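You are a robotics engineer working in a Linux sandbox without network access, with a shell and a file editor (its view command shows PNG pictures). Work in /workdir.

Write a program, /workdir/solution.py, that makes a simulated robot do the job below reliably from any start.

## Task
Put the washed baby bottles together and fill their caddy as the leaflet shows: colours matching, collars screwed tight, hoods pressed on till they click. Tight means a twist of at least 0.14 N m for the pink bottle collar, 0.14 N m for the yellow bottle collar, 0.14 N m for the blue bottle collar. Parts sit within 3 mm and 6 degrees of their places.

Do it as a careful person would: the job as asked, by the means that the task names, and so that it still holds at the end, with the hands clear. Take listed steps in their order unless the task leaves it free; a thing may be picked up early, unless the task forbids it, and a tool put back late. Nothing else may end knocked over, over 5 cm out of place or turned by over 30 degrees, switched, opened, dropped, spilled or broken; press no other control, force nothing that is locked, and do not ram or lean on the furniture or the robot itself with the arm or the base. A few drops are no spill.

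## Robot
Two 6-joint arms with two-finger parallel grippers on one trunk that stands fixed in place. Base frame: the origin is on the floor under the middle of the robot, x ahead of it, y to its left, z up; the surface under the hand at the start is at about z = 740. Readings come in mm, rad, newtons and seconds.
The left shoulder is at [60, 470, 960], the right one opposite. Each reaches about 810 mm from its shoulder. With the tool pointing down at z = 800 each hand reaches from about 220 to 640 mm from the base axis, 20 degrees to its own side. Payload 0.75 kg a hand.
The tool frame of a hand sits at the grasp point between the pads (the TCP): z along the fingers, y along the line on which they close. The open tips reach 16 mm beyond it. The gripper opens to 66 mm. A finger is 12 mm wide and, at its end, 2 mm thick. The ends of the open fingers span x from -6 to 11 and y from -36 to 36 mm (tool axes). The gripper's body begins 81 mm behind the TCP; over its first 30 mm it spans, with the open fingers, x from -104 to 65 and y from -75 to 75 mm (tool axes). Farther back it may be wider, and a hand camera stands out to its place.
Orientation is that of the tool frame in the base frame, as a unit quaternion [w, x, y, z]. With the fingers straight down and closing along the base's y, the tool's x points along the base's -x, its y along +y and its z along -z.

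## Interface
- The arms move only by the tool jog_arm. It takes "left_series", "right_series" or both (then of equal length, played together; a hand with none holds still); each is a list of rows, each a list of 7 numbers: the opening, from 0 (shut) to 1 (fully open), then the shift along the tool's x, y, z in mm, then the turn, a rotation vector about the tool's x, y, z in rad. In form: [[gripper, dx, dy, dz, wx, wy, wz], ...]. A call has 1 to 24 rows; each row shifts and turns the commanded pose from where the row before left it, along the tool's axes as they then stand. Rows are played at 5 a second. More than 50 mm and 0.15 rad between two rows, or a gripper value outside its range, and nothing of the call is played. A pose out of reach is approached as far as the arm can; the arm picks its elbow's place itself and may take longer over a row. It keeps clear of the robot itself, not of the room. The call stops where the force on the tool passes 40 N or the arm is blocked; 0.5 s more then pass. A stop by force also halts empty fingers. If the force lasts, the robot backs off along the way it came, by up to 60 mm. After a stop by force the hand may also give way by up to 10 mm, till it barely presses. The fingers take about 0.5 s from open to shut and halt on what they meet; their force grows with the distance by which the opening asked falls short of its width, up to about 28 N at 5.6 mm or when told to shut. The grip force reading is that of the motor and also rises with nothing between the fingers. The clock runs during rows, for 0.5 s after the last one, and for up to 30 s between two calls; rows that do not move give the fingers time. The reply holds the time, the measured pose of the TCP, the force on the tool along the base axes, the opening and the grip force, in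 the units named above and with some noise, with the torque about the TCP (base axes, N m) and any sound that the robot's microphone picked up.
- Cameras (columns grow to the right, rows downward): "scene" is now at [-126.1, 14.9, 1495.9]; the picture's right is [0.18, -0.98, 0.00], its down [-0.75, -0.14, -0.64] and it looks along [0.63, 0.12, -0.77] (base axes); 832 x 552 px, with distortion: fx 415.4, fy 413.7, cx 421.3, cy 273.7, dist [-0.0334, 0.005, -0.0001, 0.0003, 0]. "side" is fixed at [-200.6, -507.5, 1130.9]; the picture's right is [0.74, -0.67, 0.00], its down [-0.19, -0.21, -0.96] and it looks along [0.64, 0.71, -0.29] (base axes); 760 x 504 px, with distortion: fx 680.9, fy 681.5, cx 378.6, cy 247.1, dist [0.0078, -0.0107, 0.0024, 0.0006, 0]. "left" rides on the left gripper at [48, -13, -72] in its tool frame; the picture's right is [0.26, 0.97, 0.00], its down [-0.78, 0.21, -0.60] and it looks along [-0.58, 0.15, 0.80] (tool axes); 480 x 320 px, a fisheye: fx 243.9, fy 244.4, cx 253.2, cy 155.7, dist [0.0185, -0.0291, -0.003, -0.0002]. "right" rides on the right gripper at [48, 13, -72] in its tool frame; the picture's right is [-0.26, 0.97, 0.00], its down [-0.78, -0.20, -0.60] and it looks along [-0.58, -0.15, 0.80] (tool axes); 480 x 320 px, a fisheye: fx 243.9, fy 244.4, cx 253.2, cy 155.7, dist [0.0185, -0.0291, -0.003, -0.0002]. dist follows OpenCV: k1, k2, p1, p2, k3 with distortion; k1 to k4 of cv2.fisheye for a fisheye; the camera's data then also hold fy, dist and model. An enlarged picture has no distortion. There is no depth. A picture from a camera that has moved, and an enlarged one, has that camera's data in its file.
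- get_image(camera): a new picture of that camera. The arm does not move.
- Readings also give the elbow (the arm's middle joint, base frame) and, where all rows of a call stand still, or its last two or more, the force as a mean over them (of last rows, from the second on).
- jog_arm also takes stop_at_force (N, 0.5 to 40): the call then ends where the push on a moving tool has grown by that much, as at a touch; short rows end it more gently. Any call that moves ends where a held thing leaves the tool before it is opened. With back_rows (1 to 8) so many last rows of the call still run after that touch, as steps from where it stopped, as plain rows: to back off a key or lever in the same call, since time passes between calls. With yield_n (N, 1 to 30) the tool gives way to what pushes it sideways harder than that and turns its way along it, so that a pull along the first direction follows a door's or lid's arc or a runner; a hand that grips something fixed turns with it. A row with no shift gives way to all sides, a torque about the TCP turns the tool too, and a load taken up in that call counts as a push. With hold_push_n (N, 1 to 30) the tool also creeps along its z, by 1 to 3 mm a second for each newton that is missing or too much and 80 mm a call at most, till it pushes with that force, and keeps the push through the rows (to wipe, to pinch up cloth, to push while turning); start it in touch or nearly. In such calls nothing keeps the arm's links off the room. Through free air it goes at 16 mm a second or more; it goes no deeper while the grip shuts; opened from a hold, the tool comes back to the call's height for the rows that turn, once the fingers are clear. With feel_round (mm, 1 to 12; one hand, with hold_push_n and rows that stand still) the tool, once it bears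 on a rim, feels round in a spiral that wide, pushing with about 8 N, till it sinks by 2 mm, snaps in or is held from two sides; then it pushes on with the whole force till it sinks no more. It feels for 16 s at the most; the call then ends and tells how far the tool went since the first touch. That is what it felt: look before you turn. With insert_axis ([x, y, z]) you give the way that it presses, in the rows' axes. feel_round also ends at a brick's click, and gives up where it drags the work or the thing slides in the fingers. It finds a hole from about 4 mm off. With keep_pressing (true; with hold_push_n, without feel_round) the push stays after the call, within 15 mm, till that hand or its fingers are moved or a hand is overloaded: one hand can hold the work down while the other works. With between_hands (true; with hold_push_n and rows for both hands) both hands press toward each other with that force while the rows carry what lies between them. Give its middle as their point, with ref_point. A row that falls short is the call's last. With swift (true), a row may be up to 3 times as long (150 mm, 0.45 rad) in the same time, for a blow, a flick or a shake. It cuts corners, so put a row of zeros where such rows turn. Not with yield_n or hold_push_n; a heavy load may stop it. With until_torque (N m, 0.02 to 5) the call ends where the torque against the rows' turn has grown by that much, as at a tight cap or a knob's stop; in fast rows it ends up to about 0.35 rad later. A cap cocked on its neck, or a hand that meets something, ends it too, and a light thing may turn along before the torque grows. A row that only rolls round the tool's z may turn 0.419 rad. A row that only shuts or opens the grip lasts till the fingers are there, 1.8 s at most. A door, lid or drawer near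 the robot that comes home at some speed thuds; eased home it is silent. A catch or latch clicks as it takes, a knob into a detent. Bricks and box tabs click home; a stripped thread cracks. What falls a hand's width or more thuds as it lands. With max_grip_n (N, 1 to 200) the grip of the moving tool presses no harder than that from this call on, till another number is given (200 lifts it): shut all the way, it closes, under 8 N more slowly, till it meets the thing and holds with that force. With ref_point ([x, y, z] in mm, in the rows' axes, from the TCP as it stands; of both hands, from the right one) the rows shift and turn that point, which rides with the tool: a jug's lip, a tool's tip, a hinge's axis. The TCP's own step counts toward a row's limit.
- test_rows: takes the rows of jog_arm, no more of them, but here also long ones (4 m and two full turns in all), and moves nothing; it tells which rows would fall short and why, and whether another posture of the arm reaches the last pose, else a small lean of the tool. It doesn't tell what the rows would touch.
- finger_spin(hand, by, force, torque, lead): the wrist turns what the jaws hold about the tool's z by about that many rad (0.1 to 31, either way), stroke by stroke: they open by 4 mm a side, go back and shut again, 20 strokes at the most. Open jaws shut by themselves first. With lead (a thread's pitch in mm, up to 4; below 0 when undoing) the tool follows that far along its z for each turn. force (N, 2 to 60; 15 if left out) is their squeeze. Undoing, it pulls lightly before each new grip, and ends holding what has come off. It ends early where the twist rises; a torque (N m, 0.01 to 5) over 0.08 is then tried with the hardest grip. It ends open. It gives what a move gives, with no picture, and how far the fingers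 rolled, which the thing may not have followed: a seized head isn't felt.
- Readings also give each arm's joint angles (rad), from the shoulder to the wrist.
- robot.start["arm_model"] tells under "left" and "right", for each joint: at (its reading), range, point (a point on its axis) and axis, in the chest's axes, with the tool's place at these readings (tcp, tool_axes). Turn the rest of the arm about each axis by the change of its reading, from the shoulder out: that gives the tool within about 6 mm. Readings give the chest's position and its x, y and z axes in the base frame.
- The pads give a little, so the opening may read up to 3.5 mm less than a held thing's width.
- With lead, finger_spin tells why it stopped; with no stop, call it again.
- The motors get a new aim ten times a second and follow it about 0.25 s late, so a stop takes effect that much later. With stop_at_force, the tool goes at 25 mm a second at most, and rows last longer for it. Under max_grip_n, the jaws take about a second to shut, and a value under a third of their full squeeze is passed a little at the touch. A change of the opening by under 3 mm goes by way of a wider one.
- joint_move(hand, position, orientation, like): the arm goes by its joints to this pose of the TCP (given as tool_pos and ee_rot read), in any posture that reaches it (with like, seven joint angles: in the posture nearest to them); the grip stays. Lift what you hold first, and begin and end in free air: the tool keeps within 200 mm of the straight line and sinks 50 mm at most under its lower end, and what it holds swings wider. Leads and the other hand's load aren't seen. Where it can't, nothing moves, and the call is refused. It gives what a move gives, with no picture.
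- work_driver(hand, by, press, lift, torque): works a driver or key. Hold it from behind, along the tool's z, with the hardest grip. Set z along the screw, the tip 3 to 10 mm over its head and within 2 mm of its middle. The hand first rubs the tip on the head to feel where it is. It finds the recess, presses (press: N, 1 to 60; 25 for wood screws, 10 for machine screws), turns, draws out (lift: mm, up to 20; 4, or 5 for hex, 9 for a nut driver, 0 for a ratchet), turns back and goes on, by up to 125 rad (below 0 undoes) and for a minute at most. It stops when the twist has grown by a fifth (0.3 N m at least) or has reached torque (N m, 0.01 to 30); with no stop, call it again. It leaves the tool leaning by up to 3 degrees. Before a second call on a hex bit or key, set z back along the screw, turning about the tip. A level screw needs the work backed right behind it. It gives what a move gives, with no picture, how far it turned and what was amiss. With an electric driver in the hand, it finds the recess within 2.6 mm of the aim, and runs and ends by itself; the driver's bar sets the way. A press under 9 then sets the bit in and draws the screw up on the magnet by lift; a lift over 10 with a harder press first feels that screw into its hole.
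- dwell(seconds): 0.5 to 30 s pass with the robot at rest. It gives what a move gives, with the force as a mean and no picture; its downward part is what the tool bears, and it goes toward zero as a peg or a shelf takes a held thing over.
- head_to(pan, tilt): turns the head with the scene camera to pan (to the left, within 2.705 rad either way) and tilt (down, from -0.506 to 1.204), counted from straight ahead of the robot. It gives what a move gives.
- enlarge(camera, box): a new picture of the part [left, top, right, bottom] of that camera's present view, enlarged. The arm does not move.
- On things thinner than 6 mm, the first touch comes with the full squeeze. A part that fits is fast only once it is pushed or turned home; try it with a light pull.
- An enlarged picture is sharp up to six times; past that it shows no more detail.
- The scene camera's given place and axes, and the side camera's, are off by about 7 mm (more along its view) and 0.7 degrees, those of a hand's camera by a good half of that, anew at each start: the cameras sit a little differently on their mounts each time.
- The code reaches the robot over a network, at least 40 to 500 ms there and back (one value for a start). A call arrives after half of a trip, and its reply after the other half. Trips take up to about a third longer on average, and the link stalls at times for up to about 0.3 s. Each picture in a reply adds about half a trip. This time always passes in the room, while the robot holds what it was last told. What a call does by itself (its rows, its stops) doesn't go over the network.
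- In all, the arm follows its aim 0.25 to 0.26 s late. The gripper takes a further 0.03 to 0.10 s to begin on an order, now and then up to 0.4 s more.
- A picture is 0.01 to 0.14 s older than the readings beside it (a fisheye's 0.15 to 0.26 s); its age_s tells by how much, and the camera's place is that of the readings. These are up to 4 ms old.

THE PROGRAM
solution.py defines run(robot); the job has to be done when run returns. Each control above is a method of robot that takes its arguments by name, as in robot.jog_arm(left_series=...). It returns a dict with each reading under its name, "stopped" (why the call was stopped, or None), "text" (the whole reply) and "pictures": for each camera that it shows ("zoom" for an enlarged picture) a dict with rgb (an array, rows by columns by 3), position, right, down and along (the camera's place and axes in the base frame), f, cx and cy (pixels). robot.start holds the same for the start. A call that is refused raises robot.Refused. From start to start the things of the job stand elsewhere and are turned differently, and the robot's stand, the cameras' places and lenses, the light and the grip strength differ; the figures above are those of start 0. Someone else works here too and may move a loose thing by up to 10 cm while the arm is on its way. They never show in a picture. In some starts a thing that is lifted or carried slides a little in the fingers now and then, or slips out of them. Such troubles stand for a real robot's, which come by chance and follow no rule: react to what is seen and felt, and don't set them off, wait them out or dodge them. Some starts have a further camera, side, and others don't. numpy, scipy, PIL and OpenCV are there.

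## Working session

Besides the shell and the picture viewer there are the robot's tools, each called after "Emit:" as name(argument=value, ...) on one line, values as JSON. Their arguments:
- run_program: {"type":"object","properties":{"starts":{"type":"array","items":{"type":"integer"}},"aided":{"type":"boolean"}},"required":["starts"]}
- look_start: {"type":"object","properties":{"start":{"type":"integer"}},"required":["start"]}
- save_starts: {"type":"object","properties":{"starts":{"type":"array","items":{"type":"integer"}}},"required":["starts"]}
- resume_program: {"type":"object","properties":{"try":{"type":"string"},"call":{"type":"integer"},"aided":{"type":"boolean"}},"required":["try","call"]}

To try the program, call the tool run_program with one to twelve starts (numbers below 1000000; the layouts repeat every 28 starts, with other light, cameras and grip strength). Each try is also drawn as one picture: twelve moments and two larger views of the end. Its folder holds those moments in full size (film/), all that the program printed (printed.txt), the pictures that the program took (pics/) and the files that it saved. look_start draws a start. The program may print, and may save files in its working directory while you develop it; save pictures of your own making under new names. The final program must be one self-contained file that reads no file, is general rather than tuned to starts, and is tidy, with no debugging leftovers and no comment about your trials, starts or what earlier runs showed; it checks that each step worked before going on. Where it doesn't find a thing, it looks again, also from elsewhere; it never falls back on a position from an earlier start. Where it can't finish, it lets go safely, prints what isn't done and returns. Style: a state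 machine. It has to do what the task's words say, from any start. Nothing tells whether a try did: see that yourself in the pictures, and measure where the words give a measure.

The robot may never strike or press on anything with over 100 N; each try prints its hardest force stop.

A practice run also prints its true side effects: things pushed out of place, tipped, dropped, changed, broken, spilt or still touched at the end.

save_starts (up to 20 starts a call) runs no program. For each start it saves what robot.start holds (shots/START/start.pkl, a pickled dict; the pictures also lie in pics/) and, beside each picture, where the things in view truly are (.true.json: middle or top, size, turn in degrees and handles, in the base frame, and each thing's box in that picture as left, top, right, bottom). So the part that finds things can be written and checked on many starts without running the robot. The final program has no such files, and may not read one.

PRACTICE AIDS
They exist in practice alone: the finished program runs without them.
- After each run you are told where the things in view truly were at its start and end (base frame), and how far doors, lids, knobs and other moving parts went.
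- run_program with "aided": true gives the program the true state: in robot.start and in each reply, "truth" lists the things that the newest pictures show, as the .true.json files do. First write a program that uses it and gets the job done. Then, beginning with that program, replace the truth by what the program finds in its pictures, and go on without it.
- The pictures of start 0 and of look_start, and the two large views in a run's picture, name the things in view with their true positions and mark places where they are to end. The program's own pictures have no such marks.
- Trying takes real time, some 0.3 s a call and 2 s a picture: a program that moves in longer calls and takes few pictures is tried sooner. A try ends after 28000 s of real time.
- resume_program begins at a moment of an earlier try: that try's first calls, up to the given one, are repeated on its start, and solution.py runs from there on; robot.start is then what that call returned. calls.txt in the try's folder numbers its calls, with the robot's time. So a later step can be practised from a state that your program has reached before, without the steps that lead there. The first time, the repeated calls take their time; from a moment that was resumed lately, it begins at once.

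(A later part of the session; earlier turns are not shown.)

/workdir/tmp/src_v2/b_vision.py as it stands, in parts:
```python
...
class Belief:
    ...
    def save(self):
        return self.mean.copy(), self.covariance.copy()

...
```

Emit:
run_program(starts=[112,113,114,115,116,117,118,119,120,121,122,123])

```text
start 112: the program ran to its end; ended at 1232 s after 718 calls; force stops 0; side effects: none; picture: runs/022_start112/film.png
truly, at the start (base frame, mm): pink baby bottle middle [389.0, 485.0, 800.0], turned 87.0 degrees; bottle teat middle [336.0, 269.0, 760.0], turned 117.0 degrees; yellow baby bottle middle [474.0, 481.0, 800.0], turned 157.0 degrees; bottle teat middle [412.0, 178.0, 760.0], turned 99.0 degrees; blue baby bottle middle [304.0, 489.0, 800.0], turned -133.0 degrees; bottle teat middle [368.0, 57.0, 760.0], turned 98.0 degrees; teat brush middle [471.0, 419.0, 805.0], turned 87.0 degrees; pink bottle collar middle [586.0, -64.0, 751.0], turned 81.0 degrees; pink bottle hood middle [454.0, -150.0, 762.0], turned 73.0 degrees; yellow bottle collar middle [285.0, -25.0, 751.0], turned 72.0 degrees; yellow bottle hood middle [583.0, -138.0, 762.0], turned 94.0 degrees; blue bottle collar middle [448.0, -22.0, 751.0], turned 79.0 degrees; blue bottle hood middle [341.0, -157.0, 762.0], turned 74.0 degrees; baby bottle caddy middle [495.0, 175.0, 760.0], turned -90.0 degrees; bottle drying board middle [388.0, 465.0, 765.0], turned -93.0 degrees; juicer lid middle [350.0, -355.0, 782.0], turned 90.0 degrees
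truly, at the end (base frame, mm): pink baby bottle middle [495.0, 278.0, 801.0], turned 43.0 degrees; bottle teat middle [495.0, 278.0, 870.0], turned 101.0 degrees; yellow baby bottle middle [495.0, 194.0, 801.0], turned -75.0 degrees; bottle teat middle [496.0, 194.0, 870.0], turned 76.0 degrees; blue baby bottle middle [495.0, 109.0, 801.0], turned 173.0 degrees; bottle teat middle [495.0, 109.0, 870.0], turned 3.0 degrees; teat brush middle [497.0, 49.0, 806.0], turned 110.0 degrees; pink bottle collar middle [495.0, 278.0, 854.0], turned 171.0 degrees; pink bottle hood middle [495.0, 278.0, 880.0], turned 124.0 degrees; yellow bottle collar middle [495.0, 194.0, 854.0], turned 170.0 degrees; yellow bottle hood middle [495.0, 194.0, 880.0], turned 138.0 degrees; blue bottle collar middle [495.0, 109.0, 854.0], turned 80.0 degrees; blue bottle hood middle [495.0, 109.0, 880.0], turned 111.0 degrees; juicer lid middle [350.0, -355.0, 782.0], turned 90.0 degrees; bottle drying board middle [388.0, 465.0, 765.0], turned -93.0 degrees; juicer motor middle [470.0, -525.0, 802.0], turned -90.0 degrees
All is done.

start 113: the program ran to its end; ended at 1171 s after 690 calls; force stops 0; side effects: none; picture: runs/022_start113/film.png
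truly, at the start (base frame, mm): pink baby bottle middle [427.0, 462.0, 800.0], turned 80.0 degrees; bottle teat middle [293.0, 217.0, 760.0], turned 87.0 degrees; yellow baby bottle middle [510.0, 446.0, 800.0], turned 150.0 degrees; bottle teat middle [353.0, 223.0, 760.0], turned 88.0 degrees; blue baby bottle middle [343.0, 477.0, 800.0], turned -140.0 degrees; bottle teat middle [412.0, 213.0, 760.0], turned 101.0 degrees; teat brush middle [499.0, 385.0, 805.0], turned 80.0 degrees; pink bottle collar middle [512.0, -51.0, 751.0], turned 90.0 degrees; pink bottle hood middle [335.0, -62.0, 762.0], turned 81.0 degrees; yellow bottle collar middle [312.0, 21.0, 751.0], turned 108.0 degrees; yellow bottle hood middle [587.0, -67.0, 762.0], turned 57.0 degrees; blue bottle collar middle [409.0, -61.0, 751.0], turned 76.0 degrees; blue bottle hood middle [475.0, -182.0, 762.0], turned 72.0 degrees; bottle drying board middle [423.0, 442.0, 765.0], turned -100.0 degrees; baby bottle caddy middle [495.0, 175.0, 760.0], turned -90.0 degrees; juicer lid middle [350.0, -355.0, 782.0], turned 90.0 degrees
truly, at the end (base frame, mm): pink baby bottle middle [494.0, 280.0, 801.0], turned 19.0 degrees; bottle teat middle [494.0, 280.0, 870.0], turned 44.0 degrees; yellow baby bottle middle [494.0, 196.0, 801.0], turned 15.0 degrees; bottle teat middle [494.0, 195.0, 870.0], turned 84.0 degrees; blue baby bottle middle [494.0, 111.0, 801.0], turned -98.0 degrees; bottle teat middle [494.0, 111.0, 870.0], turned 75.0 degrees; teat brush middle [496.0, 49.0, 806.0], turned 126.0 degrees; pink bottle collar middle [494.0, 280.0, 854.0], turned 167.0 degrees; pink bottle hood middle [494.0, 280.0, 880.0], turned 119.0 degrees; yellow bottle collar middle [494.0, 196.0, 854.0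], turned -143.0 degrees; yellow bottle hood middle [494.0, 196.0, 880.0], turned 95.0 degrees; blue bottle collar middle [494.0, 111.0, 854.0], turned -173.0 degrees; blue bottle hood middle [494.0, 111.0, 880.0], turned 109.0 degrees; juicer lid middle [350.0, -355.0, 782.0], turned 90.0 degrees; bottle drying board middle [422.0, 442.0, 765.0], turned -100.0 degrees; juicer motor middle [470.0, -525.0, 802.0], turned -90.0 degrees
All is done.

start 114: the program ran to its end; ended at 1185 s after 699 calls; force stops 0; side effects: none; picture: runs/022_start114/film.png
truly, at the start (base frame, mm): pink baby bottle middle [435.0, 478.0, 800.0], turned 73.0 degrees; bottle teat middle [285.0, 225.0, 760.0], turned 107.0 degrees; yellow baby bottle middle [516.0, 454.0, 800.0], turned 143.0 degrees; bottle teat middle [365.0, 195.0, 760.0], turned 61.0 degrees; blue baby bottle middle [354.0, 503.0, 800.0], turned -147.0 degrees; bottle teat middle [376.0, 125.0, 760.0], turned 117.0 degrees; teat brush middle [499.0, 394.0, 805.0], turned 73.0 degrees; pink bottle collar middle [535.0, -24.0, 751.0], turned 90.0 degrees; pink bottle hood middle [449.0, -155.0, 762.0], turned 83.0 degrees; yellow bottle collar middle [313.0, 24.0, 751.0], turned 110.0 degrees; yellow bottle hood middle [534.0, -121.0, 762.0], turned 92.0 degrees; blue bottle collar middle [463.0, -66.0, 751.0], turned 79.0 degrees; blue bottle hood middle [303.0, -145.0, 762.0], turned 70.0 degrees; baby bottle caddy middle [495.0, 175.0, 760.0], turned -90.0 degrees; bottle drying board middle [429.0, 459.0, 765.0], turned -107.0 degrees; juicer lid middle [350.0, -355.0, 782.0], turned 90.0 degrees
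truly, at the end (base frame, mm): pink baby bottle middle [495.0, 280.0, 801.0], turned 47.0 degrees; bottle teat middle [495.0, 280.0, 870.0], turned 90.0 degrees; yellow baby bottle middle [494.0, 195.0, 801.0], turned 0.0 degrees; bottle teat middle [493.0, 195.0, 870.0], turned 46.0 degrees; blue baby bottle middle [494.0, 110.0, 801.0], turned -150.0 degrees; bottle teat middle [495.0, 110.0, 870.0], turned 35.0 degrees; teat brush middle [494.0, 50.0, 806.0], turned 120.0 degrees; pink bottle collar middle [495.0, 280.0, 854.0], turned -175.0 degrees; pink bottle hood middle [495.0, 280.0, 880.0], turned 133.0 degrees; yellow bottle collar middle [494.0, 195.0, 854.0], turned -151.0 degrees; yellow bottle hood middle [494.0, 195.0, 880.0], turned 134.0 degrees; blue bottle collar middle [494.0, 110.0, 854.0], turned 119.0 degrees; blue bottle hood middle [494.0, 110.0, 880.0], turned 102.0 degrees; juicer lid middle [350.0, -355.0, 782.0], turned 90.0 degrees; bottle drying board middle [429.0, 459.0, 765.0], turned -107.0 degrees; juicer motor middle [470.0, -525.0, 802.0], turned -90.0 degrees
All is done.

start 115: the program ran to its end; ended at 1447 s after 724 calls; force stops 0; side effects: none; picture: runs/022_start115/film.png
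truly, at the start (base frame, mm): pink baby bottle middle [438.0, 448.0, 800.0], turned 97.0 degrees; bottle teat middle [285.0, 223.0, 760.0], turned 108.0 degrees; yellow baby bottle middle [522.0, 458.0, 800.0], turned 167.0 degrees; bottle teat middle [411.0, 258.0, 760.0], turned 85.0 degrees; blue baby bottle middle [354.0, 437.0, 800.0], turned -123.0 degrees; bottle teat middle [343.0, 132.0, 760.0], turned 87.0 degrees; teat brush middle [530.0, 397.0, 805.0], turned 97.0 degrees; pink bottle collar middle [520.0, -67.0, 751.0], turned 86.0 degrees; pink bottle hood middle [462.0, -168.0, 762.0], turned 93.0 degrees; yellow bottle collar middle [351.0, 33.0, 751.0], turned 82.0 degrees; yellow bottle hood middle [552.0, -183.0, 762.0], turned 56.0 degrees; blue bottle collar middle [399.0, -40.0, 751.0], turned 104.0 degrees; blue bottle hood middle [334.0, -135.0, 762.0], turned 119.0 degrees; bottle drying board middle [441.0, 428.0, 765.0], turned -83.0 degrees; baby bottle caddy middle [495.0, 175.0, 760.0], turned -90.0 degrees; juicer lid middle [350.0, -355.0, 782.0], turned 90.0 degrees
truly, at the end (base frame, mm): pink baby bottle middle [495.0, 280.0, 801.0], turned 32.0 degrees; yellow baby bottle middle [495.0, 195.0, 801.0], turned -70.0 degrees; bottle teat middle [495.0, 110.0, 870.0], turned -42.0 degrees; blue baby bottle middle [495.0, 111.0, 801.0], turned 141.0 degrees; bottle teat middle [496.0, 196.0, 870.0], turned 93.0 degrees; teat brush middle [496.0, 49.0, 806.0], turned 122.0 degrees; pink bottle collar middle [495.0, 280.0, 854.0], turned -162.0 degrees; pink bottle hood middle [495.0, 280.0, 880.0], turned 143.0 degrees; yellow bottle collar middle [495.0, 195.0, 854.0], turned 176.0 degrees; yellow bottle hood middle [495.0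, 195.0, 880.0], turned 104.0 degrees; blue bottle collar middle [495.0, 111.0, 854.0], turned 99.0 degrees; blue bottle hood middle [495.0, 111.0, 880.0], turned 155.0 degrees; juicer lid middle [350.0, -355.0, 782.0], turned 90.0 degrees; bottle drying board middle [440.0, 428.0, 765.0], turned -83.0 degrees; juicer motor middle [470.0, -525.0, 802.0], turned -90.0 degrees; juicer auger middle [400.0, -655.0, 773.0], turned 107.0 degrees
All is done.

start 116: the program ran to its end; ended at 1327 s after 631 calls; force stops 0; side effects: none; picture: runs/022_start116/film.png
truly, at the start (base frame, mm): pink baby bottle middle [472.0, 526.0, 800.0], turned 79.0 degrees; bottle teat middle [438.0, 371.0, 760.0], turned 111.0 degrees; yellow baby bottle middle [555.0, 510.0, 800.0], turned 149.0 degrees; bottle teat middle [391.0, 224.0, 760.0], turned 124.0 degrees; blue baby bottle middle [388.0, 542.0, 800.0], turned -141.0 degrees; bottle teat middle [367.0, 157.0, 760.0], turned 78.0 degrees; teat brush middle [544.0, 449.0, 805.0], turned 79.0 degrees; pink bottle collar middle [531.0, -54.0, 751.0], turned 89.0 degrees; pink bottle hood middle [439.0, -70.0, 762.0], turned 95.0 degrees; yellow bottle collar middle [286.0, -47.0, 751.0], turned 94.0 degrees; yellow bottle hood middle [598.0, -173.0, 762.0], turned 80.0 degrees; blue bottle collar middle [400.0, 32.0, 751.0], turned 60.0 degrees; blue bottle hood middle [417.0, -178.0, 762.0], turned 91.0 degrees; bottle drying board middle [468.0, 506.0, 765.0], turned -101.0 degrees; baby bottle caddy middle [495.0, 175.0, 760.0], turned -90.0 degrees; juicer lid middle [350.0, -355.0, 782.0], turned 90.0 degrees
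truly, at the end (base frame, mm): pink baby bottle middle [495.0, 279.0, 801.0], turned 73.0 degrees; bottle teat middle [495.0, 110.0, 870.0], turned 41.0 degrees; yellow baby bottle middle [496.0, 195.0, 801.0], turned -42.0 degrees; bottle teat middle [496.0, 194.0, 870.0], turned 83.0 degrees; blue baby bottle middle [496.0, 110.0, 801.0], turned -111.0 degrees; bottle teat middle [495.0, 278.0, 870.0], turned 87.0 degrees; teat brush middle [497.0, 49.0, 806.0], turned 118.0 degrees; pink bottle collar middle [495.0, 279.0, 854.0], turned -145.0 degrees; pink bottle hood middle [495.0, 279.0, 880.0], turned 136.0 degrees; yellow bottle collar middle [496.0, 195.0, 854.0], turned 155.0 degrees; yellow bottle hood middle [496.0, 195.0, 880.0], turned 125.0 degrees; blue bottle collar middle [496.0, 110.0, 854.0], turned 125.0 degrees; blue bottle hood middle [496.0, 110.0, 880.0], turned 129.0 degrees; juicer lid middle [350.0, -355.0, 782.0], turned 90.0 degrees; juicer motor middle [470.0, -525.0, 802.0], turned -90.0 degrees; bottle drying board middle [467.0, 506.0, 765.0], turned -101.0 degrees
All is done.

start 117: the program ran to its end; ended at 1184 s after 648 calls; force stops 0; side effects: none; picture: runs/022_start117/film.png
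truly, at the start (base frame, mm): pink baby bottle middle [488.0, 462.0, 800.0], turned 94.0 degrees; bottle teat middle [361.0, 286.0, 760.0], turned 92.0 degrees; yellow baby bottle middle [573.0, 468.0, 800.0], turned 164.0 degrees; bottle teat middle [409.0, 209.0, 760.0], turned 86.0 degrees; blue baby bottle middle [403.0, 457.0, 800.0], turned -126.0 degrees; bottle teat middle [347.0, 90.0, 760.0], turned 102.0 degrees; teat brush middle [577.0, 406.0, 805.0], turned 94.0 degrees; pink bottle collar middle [545.0, -71.0, 751.0], turned 90.0 degrees; pink bottle hood middle [460.0, -123.0, 762.0], turned 113.0 degrees; yellow bottle collar middle [297.0, 15.0, 751.0], turned 85.0 degrees; yellow bottle hood middle [450.0, -22.0, 762.0], turned 84.0 degrees; blue bottle collar middle [379.0, 5.0, 751.0], turned 83.0 degrees; blue bottle hood middle [294.0, -127.0, 762.0], turned 61.0 degrees; bottle drying board middle [490.0, 442.0, 765.0], turned -86.0 degrees; baby bottle caddy middle [495.0, 175.0, 760.0], turned -90.0 degrees; baby bottle leaflet middle [734.0, 132.0, 873.0], turned -91.0 degrees
truly, at the end (base frame, mm): pink baby bottle middle [492.0, 280.0, 801.0], turned 2.0 degrees; bottle teat middle [494.0, 194.0, 870.0], turned 71.0 degrees; yellow baby bottle middle [493.0, 194.0, 801.0], turned -65.0 degrees; bottle teat middle [493.0, 111.0, 870.0], turned 30.0 degrees; blue baby bottle middle [493.0, 111.0, 801.0], turned -158.0 degrees; bottle teat middle [491.0, 280.0, 870.0], turned 66.0 degrees; teat brush middle [494.0, 50.0, 806.0], turned 117.0 degrees; pink bottle collar middle [492.0, 280.0, 854.0], turned 179.0 degrees; pink bottle hood middle [492.0, 280.0, 880.0], turned 163.0 degrees; yellow bottle collar middle [493.0, 194.0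, 854.0], turned -167.0 degrees; yellow bottle hood middle [493.0, 194.0, 880.0], turned 115.0 degrees; blue bottle collar middle [493.0, 111.0, 854.0], turned 133.0 degrees; blue bottle hood middle [493.0, 111.0, 880.0], turned 92.0 degrees; juicer lid middle [350.0, -355.0, 782.0], turned 90.0 degrees; juicer motor middle [470.0, -525.0, 802.0], turned -90.0 degrees; bottle drying board middle [488.0, 443.0, 765.0], turned -86.0 degrees
All is done.

start 118: the program ran to its end; ended at 1174 s after 626 calls; force stops 0; side effects: none; picture: runs/022_start118/film.png
truly, at the start (base frame, mm): pink baby bottle middle [432.0, 465.0, 800.0], turned 68.0 degrees; bottle teat middle [346.0, 261.0, 760.0], turned 64.0 degrees; yellow baby bottle middle [510.0, 434.0, 800.0], turned 138.0 degrees; bottle teat middle [398.0, 175.0, 760.0], turned 93.0 degrees; blue baby bottle middle [353.0, 497.0, 800.0], turned -152.0 degrees; bottle teat middle [384.0, 84.0, 760.0], turned 94.0 degrees; teat brush middle [488.0, 376.0, 805.0], turned 68.0 degrees; pink bottle collar middle [516.0, -27.0, 751.0], turned 77.0 degrees; pink bottle hood middle [458.0, -159.0, 762.0], turned 54.0 degrees; yellow bottle collar middle [327.0, 17.0, 751.0], turned 85.0 degrees; yellow bottle hood middle [555.0, -172.0, 762.0], turned 112.0 degrees; blue bottle collar middle [434.0, -20.0, 751.0], turned 71.0 degrees; blue bottle hood middle [296.0, -124.0, 762.0], turned 117.0 degrees; baby bottle caddy middle [495.0, 175.0, 760.0], turned -90.0 degrees; bottle drying board middle [424.0, 447.0, 765.0], turned -112.0 degrees; juicer lid middle [350.0, -355.0, 782.0], turned 90.0 degrees
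truly, at the end (base frame, mm): pink baby bottle middle [494.0, 280.0, 801.0], turned 24.0 degrees; bottle teat middle [494.0, 280.0, 870.0], turned 17.0 degrees; yellow baby bottle middle [494.0, 195.0, 801.0], turned -13.0 degrees; bottle teat middle [492.0, 110.0, 870.0], turned -69.0 degrees; blue baby bottle middle [493.0, 110.0, 801.0], turned -132.0 degrees; bottle teat middle [494.0, 195.0, 870.0], turned 53.0 degrees; teat brush middle [494.0, 49.0, 806.0], turned 126.0 degrees; pink bottle collar middle [494.0, 280.0, 854.0], turned 154.0 degrees; pink bottle hood middle [494.0, 280.0, 880.0], turned 106.0 degrees; yellow bottle collar middle [494.0, 195.0, 854.0], turned 165.0 degrees; yellow bottle hood middle [494.0, 195.0, 880.0], turned 158.0 degrees; blue bottle collar middle [493.0, 110.0, 854.0], turned 110.0 degrees; blue bottle hood middle [493.0, 110.0, 880.0], turned 148.0 degrees; juicer lid middle [350.0, -355.0, 782.0], turned 90.0 degrees; bottle drying board middle [424.0, 447.0, 765.0], turned -112.0 degrees; juicer motor middle [470.0, -525.0, 802.0], turned -90.0 degrees
PICK: the blue collar is not where it was
All is done.

start 119: the program ran to its end; ended at 1390 s after 745 calls; force stops 0; side effects: none; picture: runs/022_start119/film.png
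truly, at the start (base frame, mm): pink baby bottle middle [507.0, 463.0, 800.0], turned 86.0 degrees; bottle teat middle [418.0, 265.0, 760.0], turned 91.0 degrees; yellow baby bottle middle [592.0, 456.0, 800.0], turned 156.0 degrees; bottle teat middle [395.0, 184.0, 760.0], turned 120.0 degrees; blue baby bottle middle [422.0, 469.0, 800.0], turned -134.0 degrees; bottle teat middle [393.0, 40.0, 760.0], turned 69.0 degrees; teat brush middle [587.0, 394.0, 805.0], turned 86.0 degrees; pink bottle collar middle [525.0, -58.0, 751.0], turned 76.0 degrees; pink bottle hood middle [480.0, -153.0, 762.0], turned 82.0 degrees; yellow bottle collar middle [326.0, 25.0, 751.0], turned 86.0 degrees; yellow bottle hood middle [652.0, -90.0, 762.0], turned 71.0 degrees; blue bottle collar middle [394.0, -55.0, 751.0], turned 107.0 degrees; blue bottle hood middle [411.0, -193.0, 762.0], turned 98.0 degrees; baby bottle caddy middle [495.0, 175.0, 760.0], turned -90.0 degrees; bottle drying board middle [505.0, 443.0, 765.0], turned -94.0 degrees; juicer lid middle [350.0, -355.0, 782.0], turned 90.0 degrees
truly, at the end (base frame, mm): pink baby bottle middle [494.0, 280.0, 801.0], turned 47.0 degrees; bottle teat middle [495.0, 281.0, 870.0], turned 75.0 degrees; yellow baby bottle middle [494.0, 195.0, 801.0], turned -99.0 degrees; bottle teat middle [494.0, 110.0, 870.0], turned -167.0 degrees; blue baby bottle middle [494.0, 110.0, 801.0], turned -110.0 degrees; bottle teat middle [494.0, 195.0, 870.0], turned 37.0 degrees; teat brush middle [496.0, 49.0, 806.0], turned 129.0 degrees; pink bottle collar middle [494.0, 280.0, 854.0], turned -179.0 degrees; pink bottle hood middle [494.0, 280.0, 880.0], turned 134.0 degrees; yellow bottle collar middle [494.0, 195.0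, 854.0], turned 154.0 degrees; yellow bottle hood middle [494.0, 195.0, 880.0], turned 117.0 degrees; blue bottle collar middle [494.0, 110.0, 854.0], turned -165.0 degrees; blue bottle hood middle [494.0, 110.0, 880.0], turned 138.0 degrees; juicer lid middle [350.0, -355.0, 782.0], turned 90.0 degrees; juicer motor middle [470.0, -525.0, 802.0], turned -90.0 degrees; juicer auger middle [400.0, -655.0, 773.0], turned 107.0 degrees
All is done.

start 120: the program ran to its end; ended at 1184 s after 673 calls; force stops 0; side effects: none; picture: runs/022_start120/film.png
truly, at the start (base frame, mm): pink baby bottle middle [506.0, 477.0, 800.0], turned 64.0 degrees; bottle teat middle [314.0, 289.0, 760.0], turned 71.0 degrees; yellow baby bottle middle [582.0, 439.0, 800.0], turned 134.0 degrees; bottle teat middle [324.0, 206.0, 760.0], turned 99.0 degrees; blue baby bottle middle [429.0, 514.0, 800.0], turned -156.0 degrees; bottle teat middle [408.0, 137.0, 760.0], turned 84.0 degrees; teat brush middle [555.0, 384.0, 805.0], turned 64.0 degrees; pink bottle collar middle [581.0, 10.0, 751.0], turned 108.0 degrees; pink bottle hood middle [436.0, -154.0, 762.0], turned 96.0 degrees; yellow bottle collar middle [348.0, -51.0, 751.0], turned 98.0 degrees; yellow bottle hood middle [562.0, -134.0, 762.0], turned 72.0 degrees; blue bottle collar middle [325.0, 42.0, 751.0], turned 103.0 degrees; blue bottle hood middle [363.0, -168.0, 762.0], turned 124.0 degrees; baby bottle caddy middle [495.0, 175.0, 760.0], turned -90.0 degrees; bottle drying board middle [497.0, 459.0, 765.0], turned -116.0 degrees; juicer lid middle [350.0, -355.0, 782.0], turned 90.0 degrees
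truly, at the end (base frame, mm): pink baby bottle middle [494.0, 280.0, 801.0], turned 77.0 degrees; bottle teat middle [495.0, 281.0, 870.0], turned 67.0 degrees; yellow baby bottle middle [495.0, 195.0, 801.0], turned 7.0 degrees; bottle teat middle [495.0, 195.0, 870.0], turned 85.0 degrees; blue baby bottle middle [495.0, 110.0, 801.0], turned 177.0 degrees; bottle teat middle [495.0, 110.0, 870.0], turned -31.0 degrees; teat brush middle [495.0, 50.0, 806.0], turned 110.0 degrees; pink bottle collar middle [494.0, 280.0, 854.0], turned -133.0 degrees; pink bottle hood middle [494.0, 280.0, 880.0], turned 142.0 degrees; yellow bottle collar middle [495.0, 195.0, 854.0], turned -167.0 degrees; yellow bottle hood middle [495.0, 195.0, 880.0], turned 116.0 degrees; blue bottle collar middle [495.0, 110.0, 854.0], turned 86.0 degrees; blue bottle hood middle [495.0, 110.0, 880.0], turned 161.0 degrees; juicer lid middle [350.0, -355.0, 782.0], turned 90.0 degrees; juicer motor middle [470.0, -525.0, 802.0], turned -90.0 degrees; bottle drying board middle [497.0, 459.0, 765.0], turned -116.0 degrees
TURN_OVER: the yellow bottle has shifted
All is done.

start 121: the program ran to its end; ended at 1137 s after 648 calls; force stops 0; side effects: none; picture: runs/022_start121/film.png
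truly, at the start (base frame, mm): pink baby bottle middle [387.0, 474.0, 800.0], turned 96.0 degrees; bottle teat middle [378.0, 295.0, 760.0], turned 112.0 degrees; yellow baby bottle middle [471.0, 483.0, 800.0], turned 166.0 degrees; bottle teat middle [322.0, 170.0, 760.0], turned 84.0 degrees; blue baby bottle middle [302.0, 465.0, 800.0], turned -124.0 degrees; bottle teat middle [409.0, 73.0, 760.0], turned 81.0 degrees; teat brush middle [478.0, 421.0, 805.0], turned 96.0 degrees; pink bottle collar middle [511.0, -16.0, 751.0], turned 83.0 degrees; pink bottle hood middle [454.0, -174.0, 762.0], turned 110.0 degrees; yellow bottle collar middle [288.0, -49.0, 751.0], turned 75.0 degrees; yellow bottle hood middle [591.0, -173.0, 762.0], turned 111.0 degrees; blue bottle collar middle [319.0, 52.0, 751.0], turned 90.0 degrees; blue bottle hood middle [481.0, -89.0, 762.0], turned 74.0 degrees; bottle drying board middle [389.0, 454.0, 765.0], turned -84.0 degrees; baby bottle caddy middle [495.0, 175.0, 760.0], turned -90.0 degrees; juicer lid middle [350.0, -355.0, 782.0], turned 90.0 degrees
truly, at the end (base frame, mm): pink baby bottle middle [493.0, 281.0, 801.0], turned 10.0 degrees; bottle teat middle [492.0, 195.0, 870.0], turned 106.0 degrees; yellow baby bottle middle [492.0, 195.0, 801.0], turned -70.0 degrees; bottle teat middle [492.0, 280.0, 870.0], turned 56.0 degrees; blue baby bottle middle [492.0, 112.0, 801.0], turned 163.0 degrees; bottle teat middle [492.0, 112.0, 870.0], turned -52.0 degrees; teat brush middle [494.0, 51.0, 806.0], turned 128.0 degrees; pink bottle collar middle [493.0, 280.0, 854.0], turned 139.0 degrees; pink bottle hood middle [493.0, 280.0, 880.0], turned 162.0 degrees; yellow bottle collar middle [492.0, 195.0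, 854.0], turned 179.0 degrees; yellow bottle hood middle [492.0, 195.0, 880.0], turned 158.0 degrees; blue bottle collar middle [492.0, 112.0, 854.0], turned 98.0 degrees; blue bottle hood middle [492.0, 112.0, 880.0], turned 102.0 degrees; juicer lid middle [350.0, -355.0, 782.0], turned 90.0 degrees; bottle drying board middle [389.0, 454.0, 765.0], turned -84.0 degrees; juicer motor middle [470.0, -525.0, 802.0], turned -90.0 degrees
All is done.

start 122: the program ran to its end; ended at 1144 s after 667 calls; force stops 0; side effects: none; picture: runs/022_start122/film.png
truly, at the start (base frame, mm): pink baby bottle middle [507.0, 484.0, 800.0], turned 121.0 degrees; bottle teat middle [304.0, 210.0, 760.0], turned 97.0 degrees; yellow baby bottle middle [580.0, 527.0, 800.0], turned -169.0 degrees; bottle teat middle [403.0, 237.0, 760.0], turned 97.0 degrees; blue baby bottle middle [433.0, 440.0, 800.0], turned -99.0 degrees; bottle teat middle [413.0, 60.0, 760.0], turned 92.0 degrees; teat brush middle [611.0, 474.0, 805.0], turned 121.0 degrees; pink bottle collar middle [597.0, -15.0, 751.0], turned 102.0 degrees; pink bottle hood middle [477.0, -181.0, 762.0], turned 93.0 degrees; yellow bottle collar middle [309.0, -31.0, 751.0], turned 127.0 degrees; yellow bottle hood middle [571.0, -136.0, 762.0], turned 88.0 degrees; blue bottle collar middle [437.0, -62.0, 751.0], turned 74.0 degrees; blue bottle hood middle [286.0, -132.0, 762.0], turned 110.0 degrees; bottle drying board middle [517.0, 466.0, 765.0], turned -59.0 degrees; baby bottle caddy middle [495.0, 175.0, 760.0], turned -90.0 degrees; juicer lid middle [350.0, -355.0, 782.0], turned 90.0 degrees
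truly, at the end (base frame, mm): pink baby bottle middle [497.0, 280.0, 801.0], turned 33.0 degrees; bottle teat middle [497.0, 281.0, 870.0], turned 117.0 degrees; yellow baby bottle middle [495.0, 195.0, 801.0], turned -165.0 degrees; bottle teat middle [496.0, 195.0, 870.0], turned 12.0 degrees; blue baby bottle middle [495.0, 110.0, 801.0], turned -174.0 degrees; bottle teat middle [494.0, 110.0, 870.0], turned 11.0 degrees; teat brush middle [496.0, 49.0, 806.0], turned 127.0 degrees; pink bottle collar middle [497.0, 280.0, 854.0], turned -120.0 degrees; pink bottle hood middle [497.0, 280.0, 880.0], turned 146.0 degrees; yellow bottle collar middle [495.0, 195.0, 854.0], turned 132.0 degrees; yellow bottle hood middle [495.0, 195.0, 880.0], turned 132.0 degrees; blue bottle collar middle [495.0, 110.0, 854.0], turned 139.0 degrees; blue bottle hood middle [495.0, 110.0, 880.0], turned 139.0 degrees; juicer lid middle [350.0, -355.0, 782.0], turned 90.0 degrees; juicer motor middle [470.0, -525.0, 802.0], turned -90.0 degrees; juicer auger middle [400.0, -655.0, 773.0], turned 107.0 degrees
All is done.

start 123: the program ran to its end; ended at 1466 s after 720 calls; force stops 0; side effects: none; picture: runs/022_start123/film.png
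truly, at the start (base frame, mm): pink baby bottle middle [453.0, 469.0, 800.0], turned 104.0 degrees; bottle teat middle [310.0, 278.0, 760.0], turned 79.0 degrees; yellow baby bottle middle [536.0, 490.0, 800.0], turned 174.0 degrees; bottle teat middle [347.0, 177.0, 760.0], turned 116.0 degrees; blue baby bottle middle [371.0, 449.0, 800.0], turned -116.0 degrees; bottle teat middle [318.0, 94.0, 760.0], turned 93.0 degrees; teat brush middle [551.0, 430.0, 805.0], turned 104.0 degrees; pink bottle collar middle [616.0, -27.0, 751.0], turned 58.0 degrees; pink bottle hood middle [379.0, -61.0, 762.0], turned 84.0 degrees; yellow bottle collar middle [320.0, 16.0, 751.0], turned 75.0 degrees; yellow bottle hood middle [536.0, -150.0, 762.0], turned 77.0 degrees; blue bottle collar middle [463.0, -48.0, 751.0], turned 91.0 degrees; blue bottle hood middle [355.0, -166.0, 762.0], turned 58.0 degrees; bottle drying board middle [458.0, 450.0, 765.0], turned -76.0 degrees; baby bottle caddy middle [495.0, 175.0, 760.0], turned -90.0 degrees; juicer lid middle [350.0, -355.0, 782.0], turned 90.0 degrees
truly, at the end (base frame, mm): pink baby bottle middle [495.0, 279.0, 801.0], turned -48.0 degrees; bottle teat middle [495.0, 279.0, 870.0], turned -8.0 degrees; yellow baby bottle middle [495.0, 195.0, 801.0], turned -74.0 degrees; bottle teat middle [496.0, 109.0, 870.0], turned 101.0 degrees; blue baby bottle middle [496.0, 109.0, 801.0], turned -139.0 degrees; bottle teat middle [495.0, 195.0, 870.0], turned 96.0 degrees; teat brush middle [496.0, 49.0, 806.0], turned 126.0 degrees; pink bottle collar middle [495.0, 279.0, 854.0], turned 115.0 degrees; pink bottle hood middle [495.0, 279.0, 880.0], turned 111.0 degrees; yellow bottle collar middle [495.0, 195.0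, 854.0], turned -179.0 degrees; yellow bottle hood middle [495.0, 195.0, 880.0], turned 121.0 degrees; blue bottle collar middle [496.0, 109.0, 854.0], turned -175.0 degrees; blue bottle hood middle [496.0, 109.0, 880.0], turned 99.0 degrees; juicer lid middle [350.0, -355.0, 782.0], turned 90.0 degrees; juicer motor middle [470.0, -525.0, 802.0], turned -90.0 degrees; bottle drying board middle [457.0, 450.0, 765.0], turned -76.0 degrees
TURN_OVER: the blue bottle has shifted
All is done.
```

```bash
cd /workdir && cmp solution.py tmp/solution_021.py && echo same
ls runs/022_start115 runs/022_start115/film; ls runs/022_start115/pics | tail -12; cat runs/022_start115/printed.txt
```

```text
same
runs/022_start115:
calls.txt
film
film.png
pics
printed.txt
solution.py

runs/022_start115/film:
00_0s.png
01_45s.png
02_98s.png
03_143s.png
04_232s.png
05_326s.png
06_512s.png
07_710s.png
08_879s.png
09_1030s.png
10_1268s.png
11_1447s.png
773_left.json
773_left.png
778_left.json
778_left.png
779_zoom.json
779_zoom.png
780_zoom.json
780_zoom.png
781_zoom.json
781_zoom.png
784_zoom.json
784_zoom.png
All is done.
```

View /workdir/runs/022_start115/film.png

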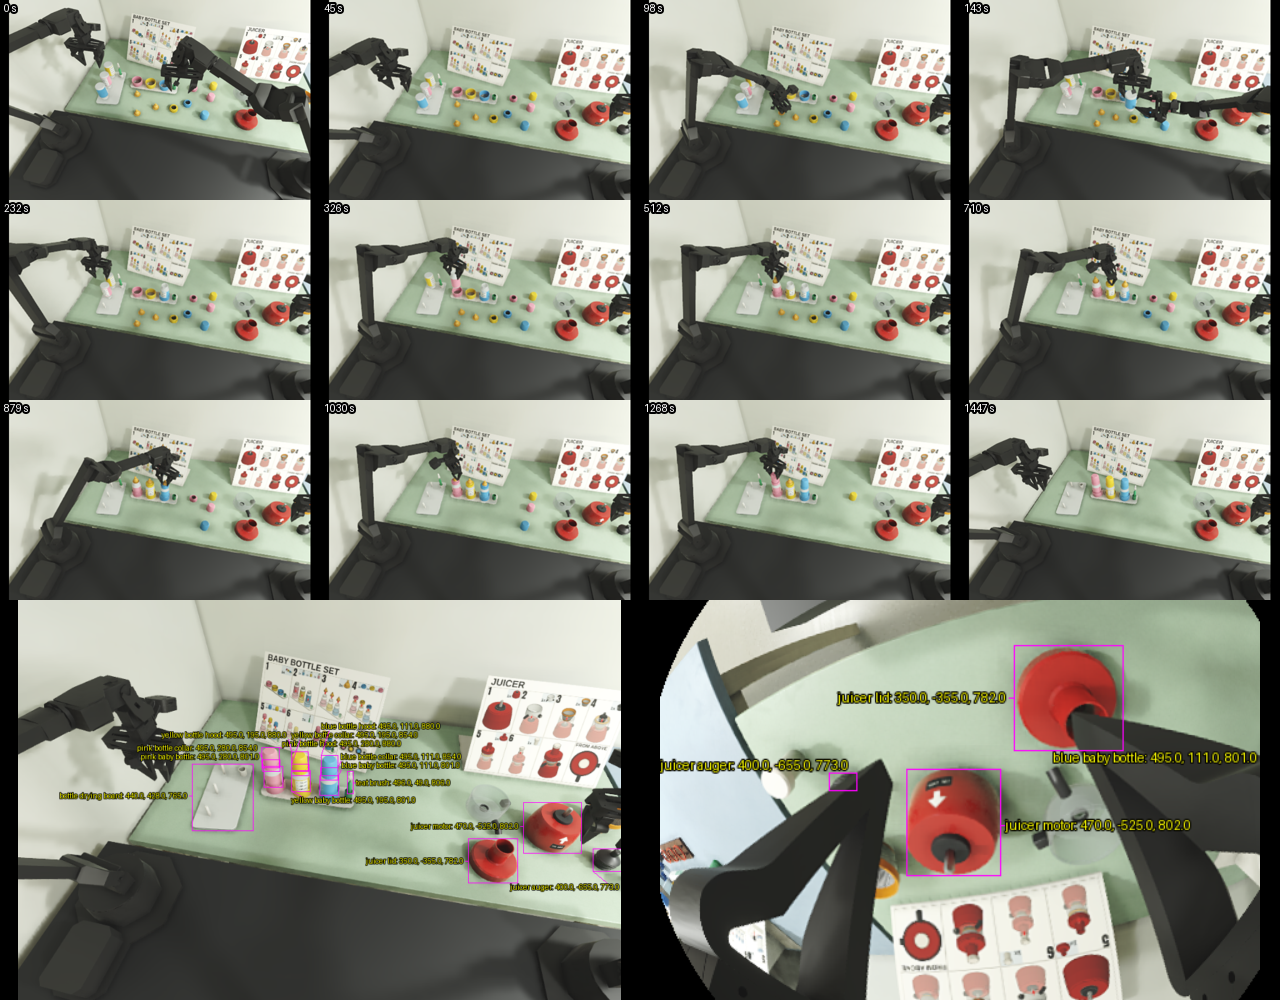

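```bash
cd /workdir && python3 -c "
from PIL import Image
d='runs/022_start115/film/'
ims=[Image.open(d+n).convert('RGB') for n in ('07_710s.png','08_879s.png','09_1030s.png','11_1447s.png')]
print([i.size for i in ims])
w,h=ims[0].size
box=(int(.30*w),int(.24*h),int(.64*w),int(.62*h))
cr=[i.crop(box).resize(((box[2]-box[0])*2,(box[3]-box[1])*2),Image.LANCZOS) for i in ims]
W,H=cr[0].size
s=Image.new('RGB',(2*W,2*H))
for k,c in enumerate(cr): s.paste(c,((k%2)*W,(k//2)*H))
s.save('tmp/check115.png'); print(s.size)
"
```

```text
[(640, 400), (640, 400), (640, 400), (640, 400)]
(868, 608)
```

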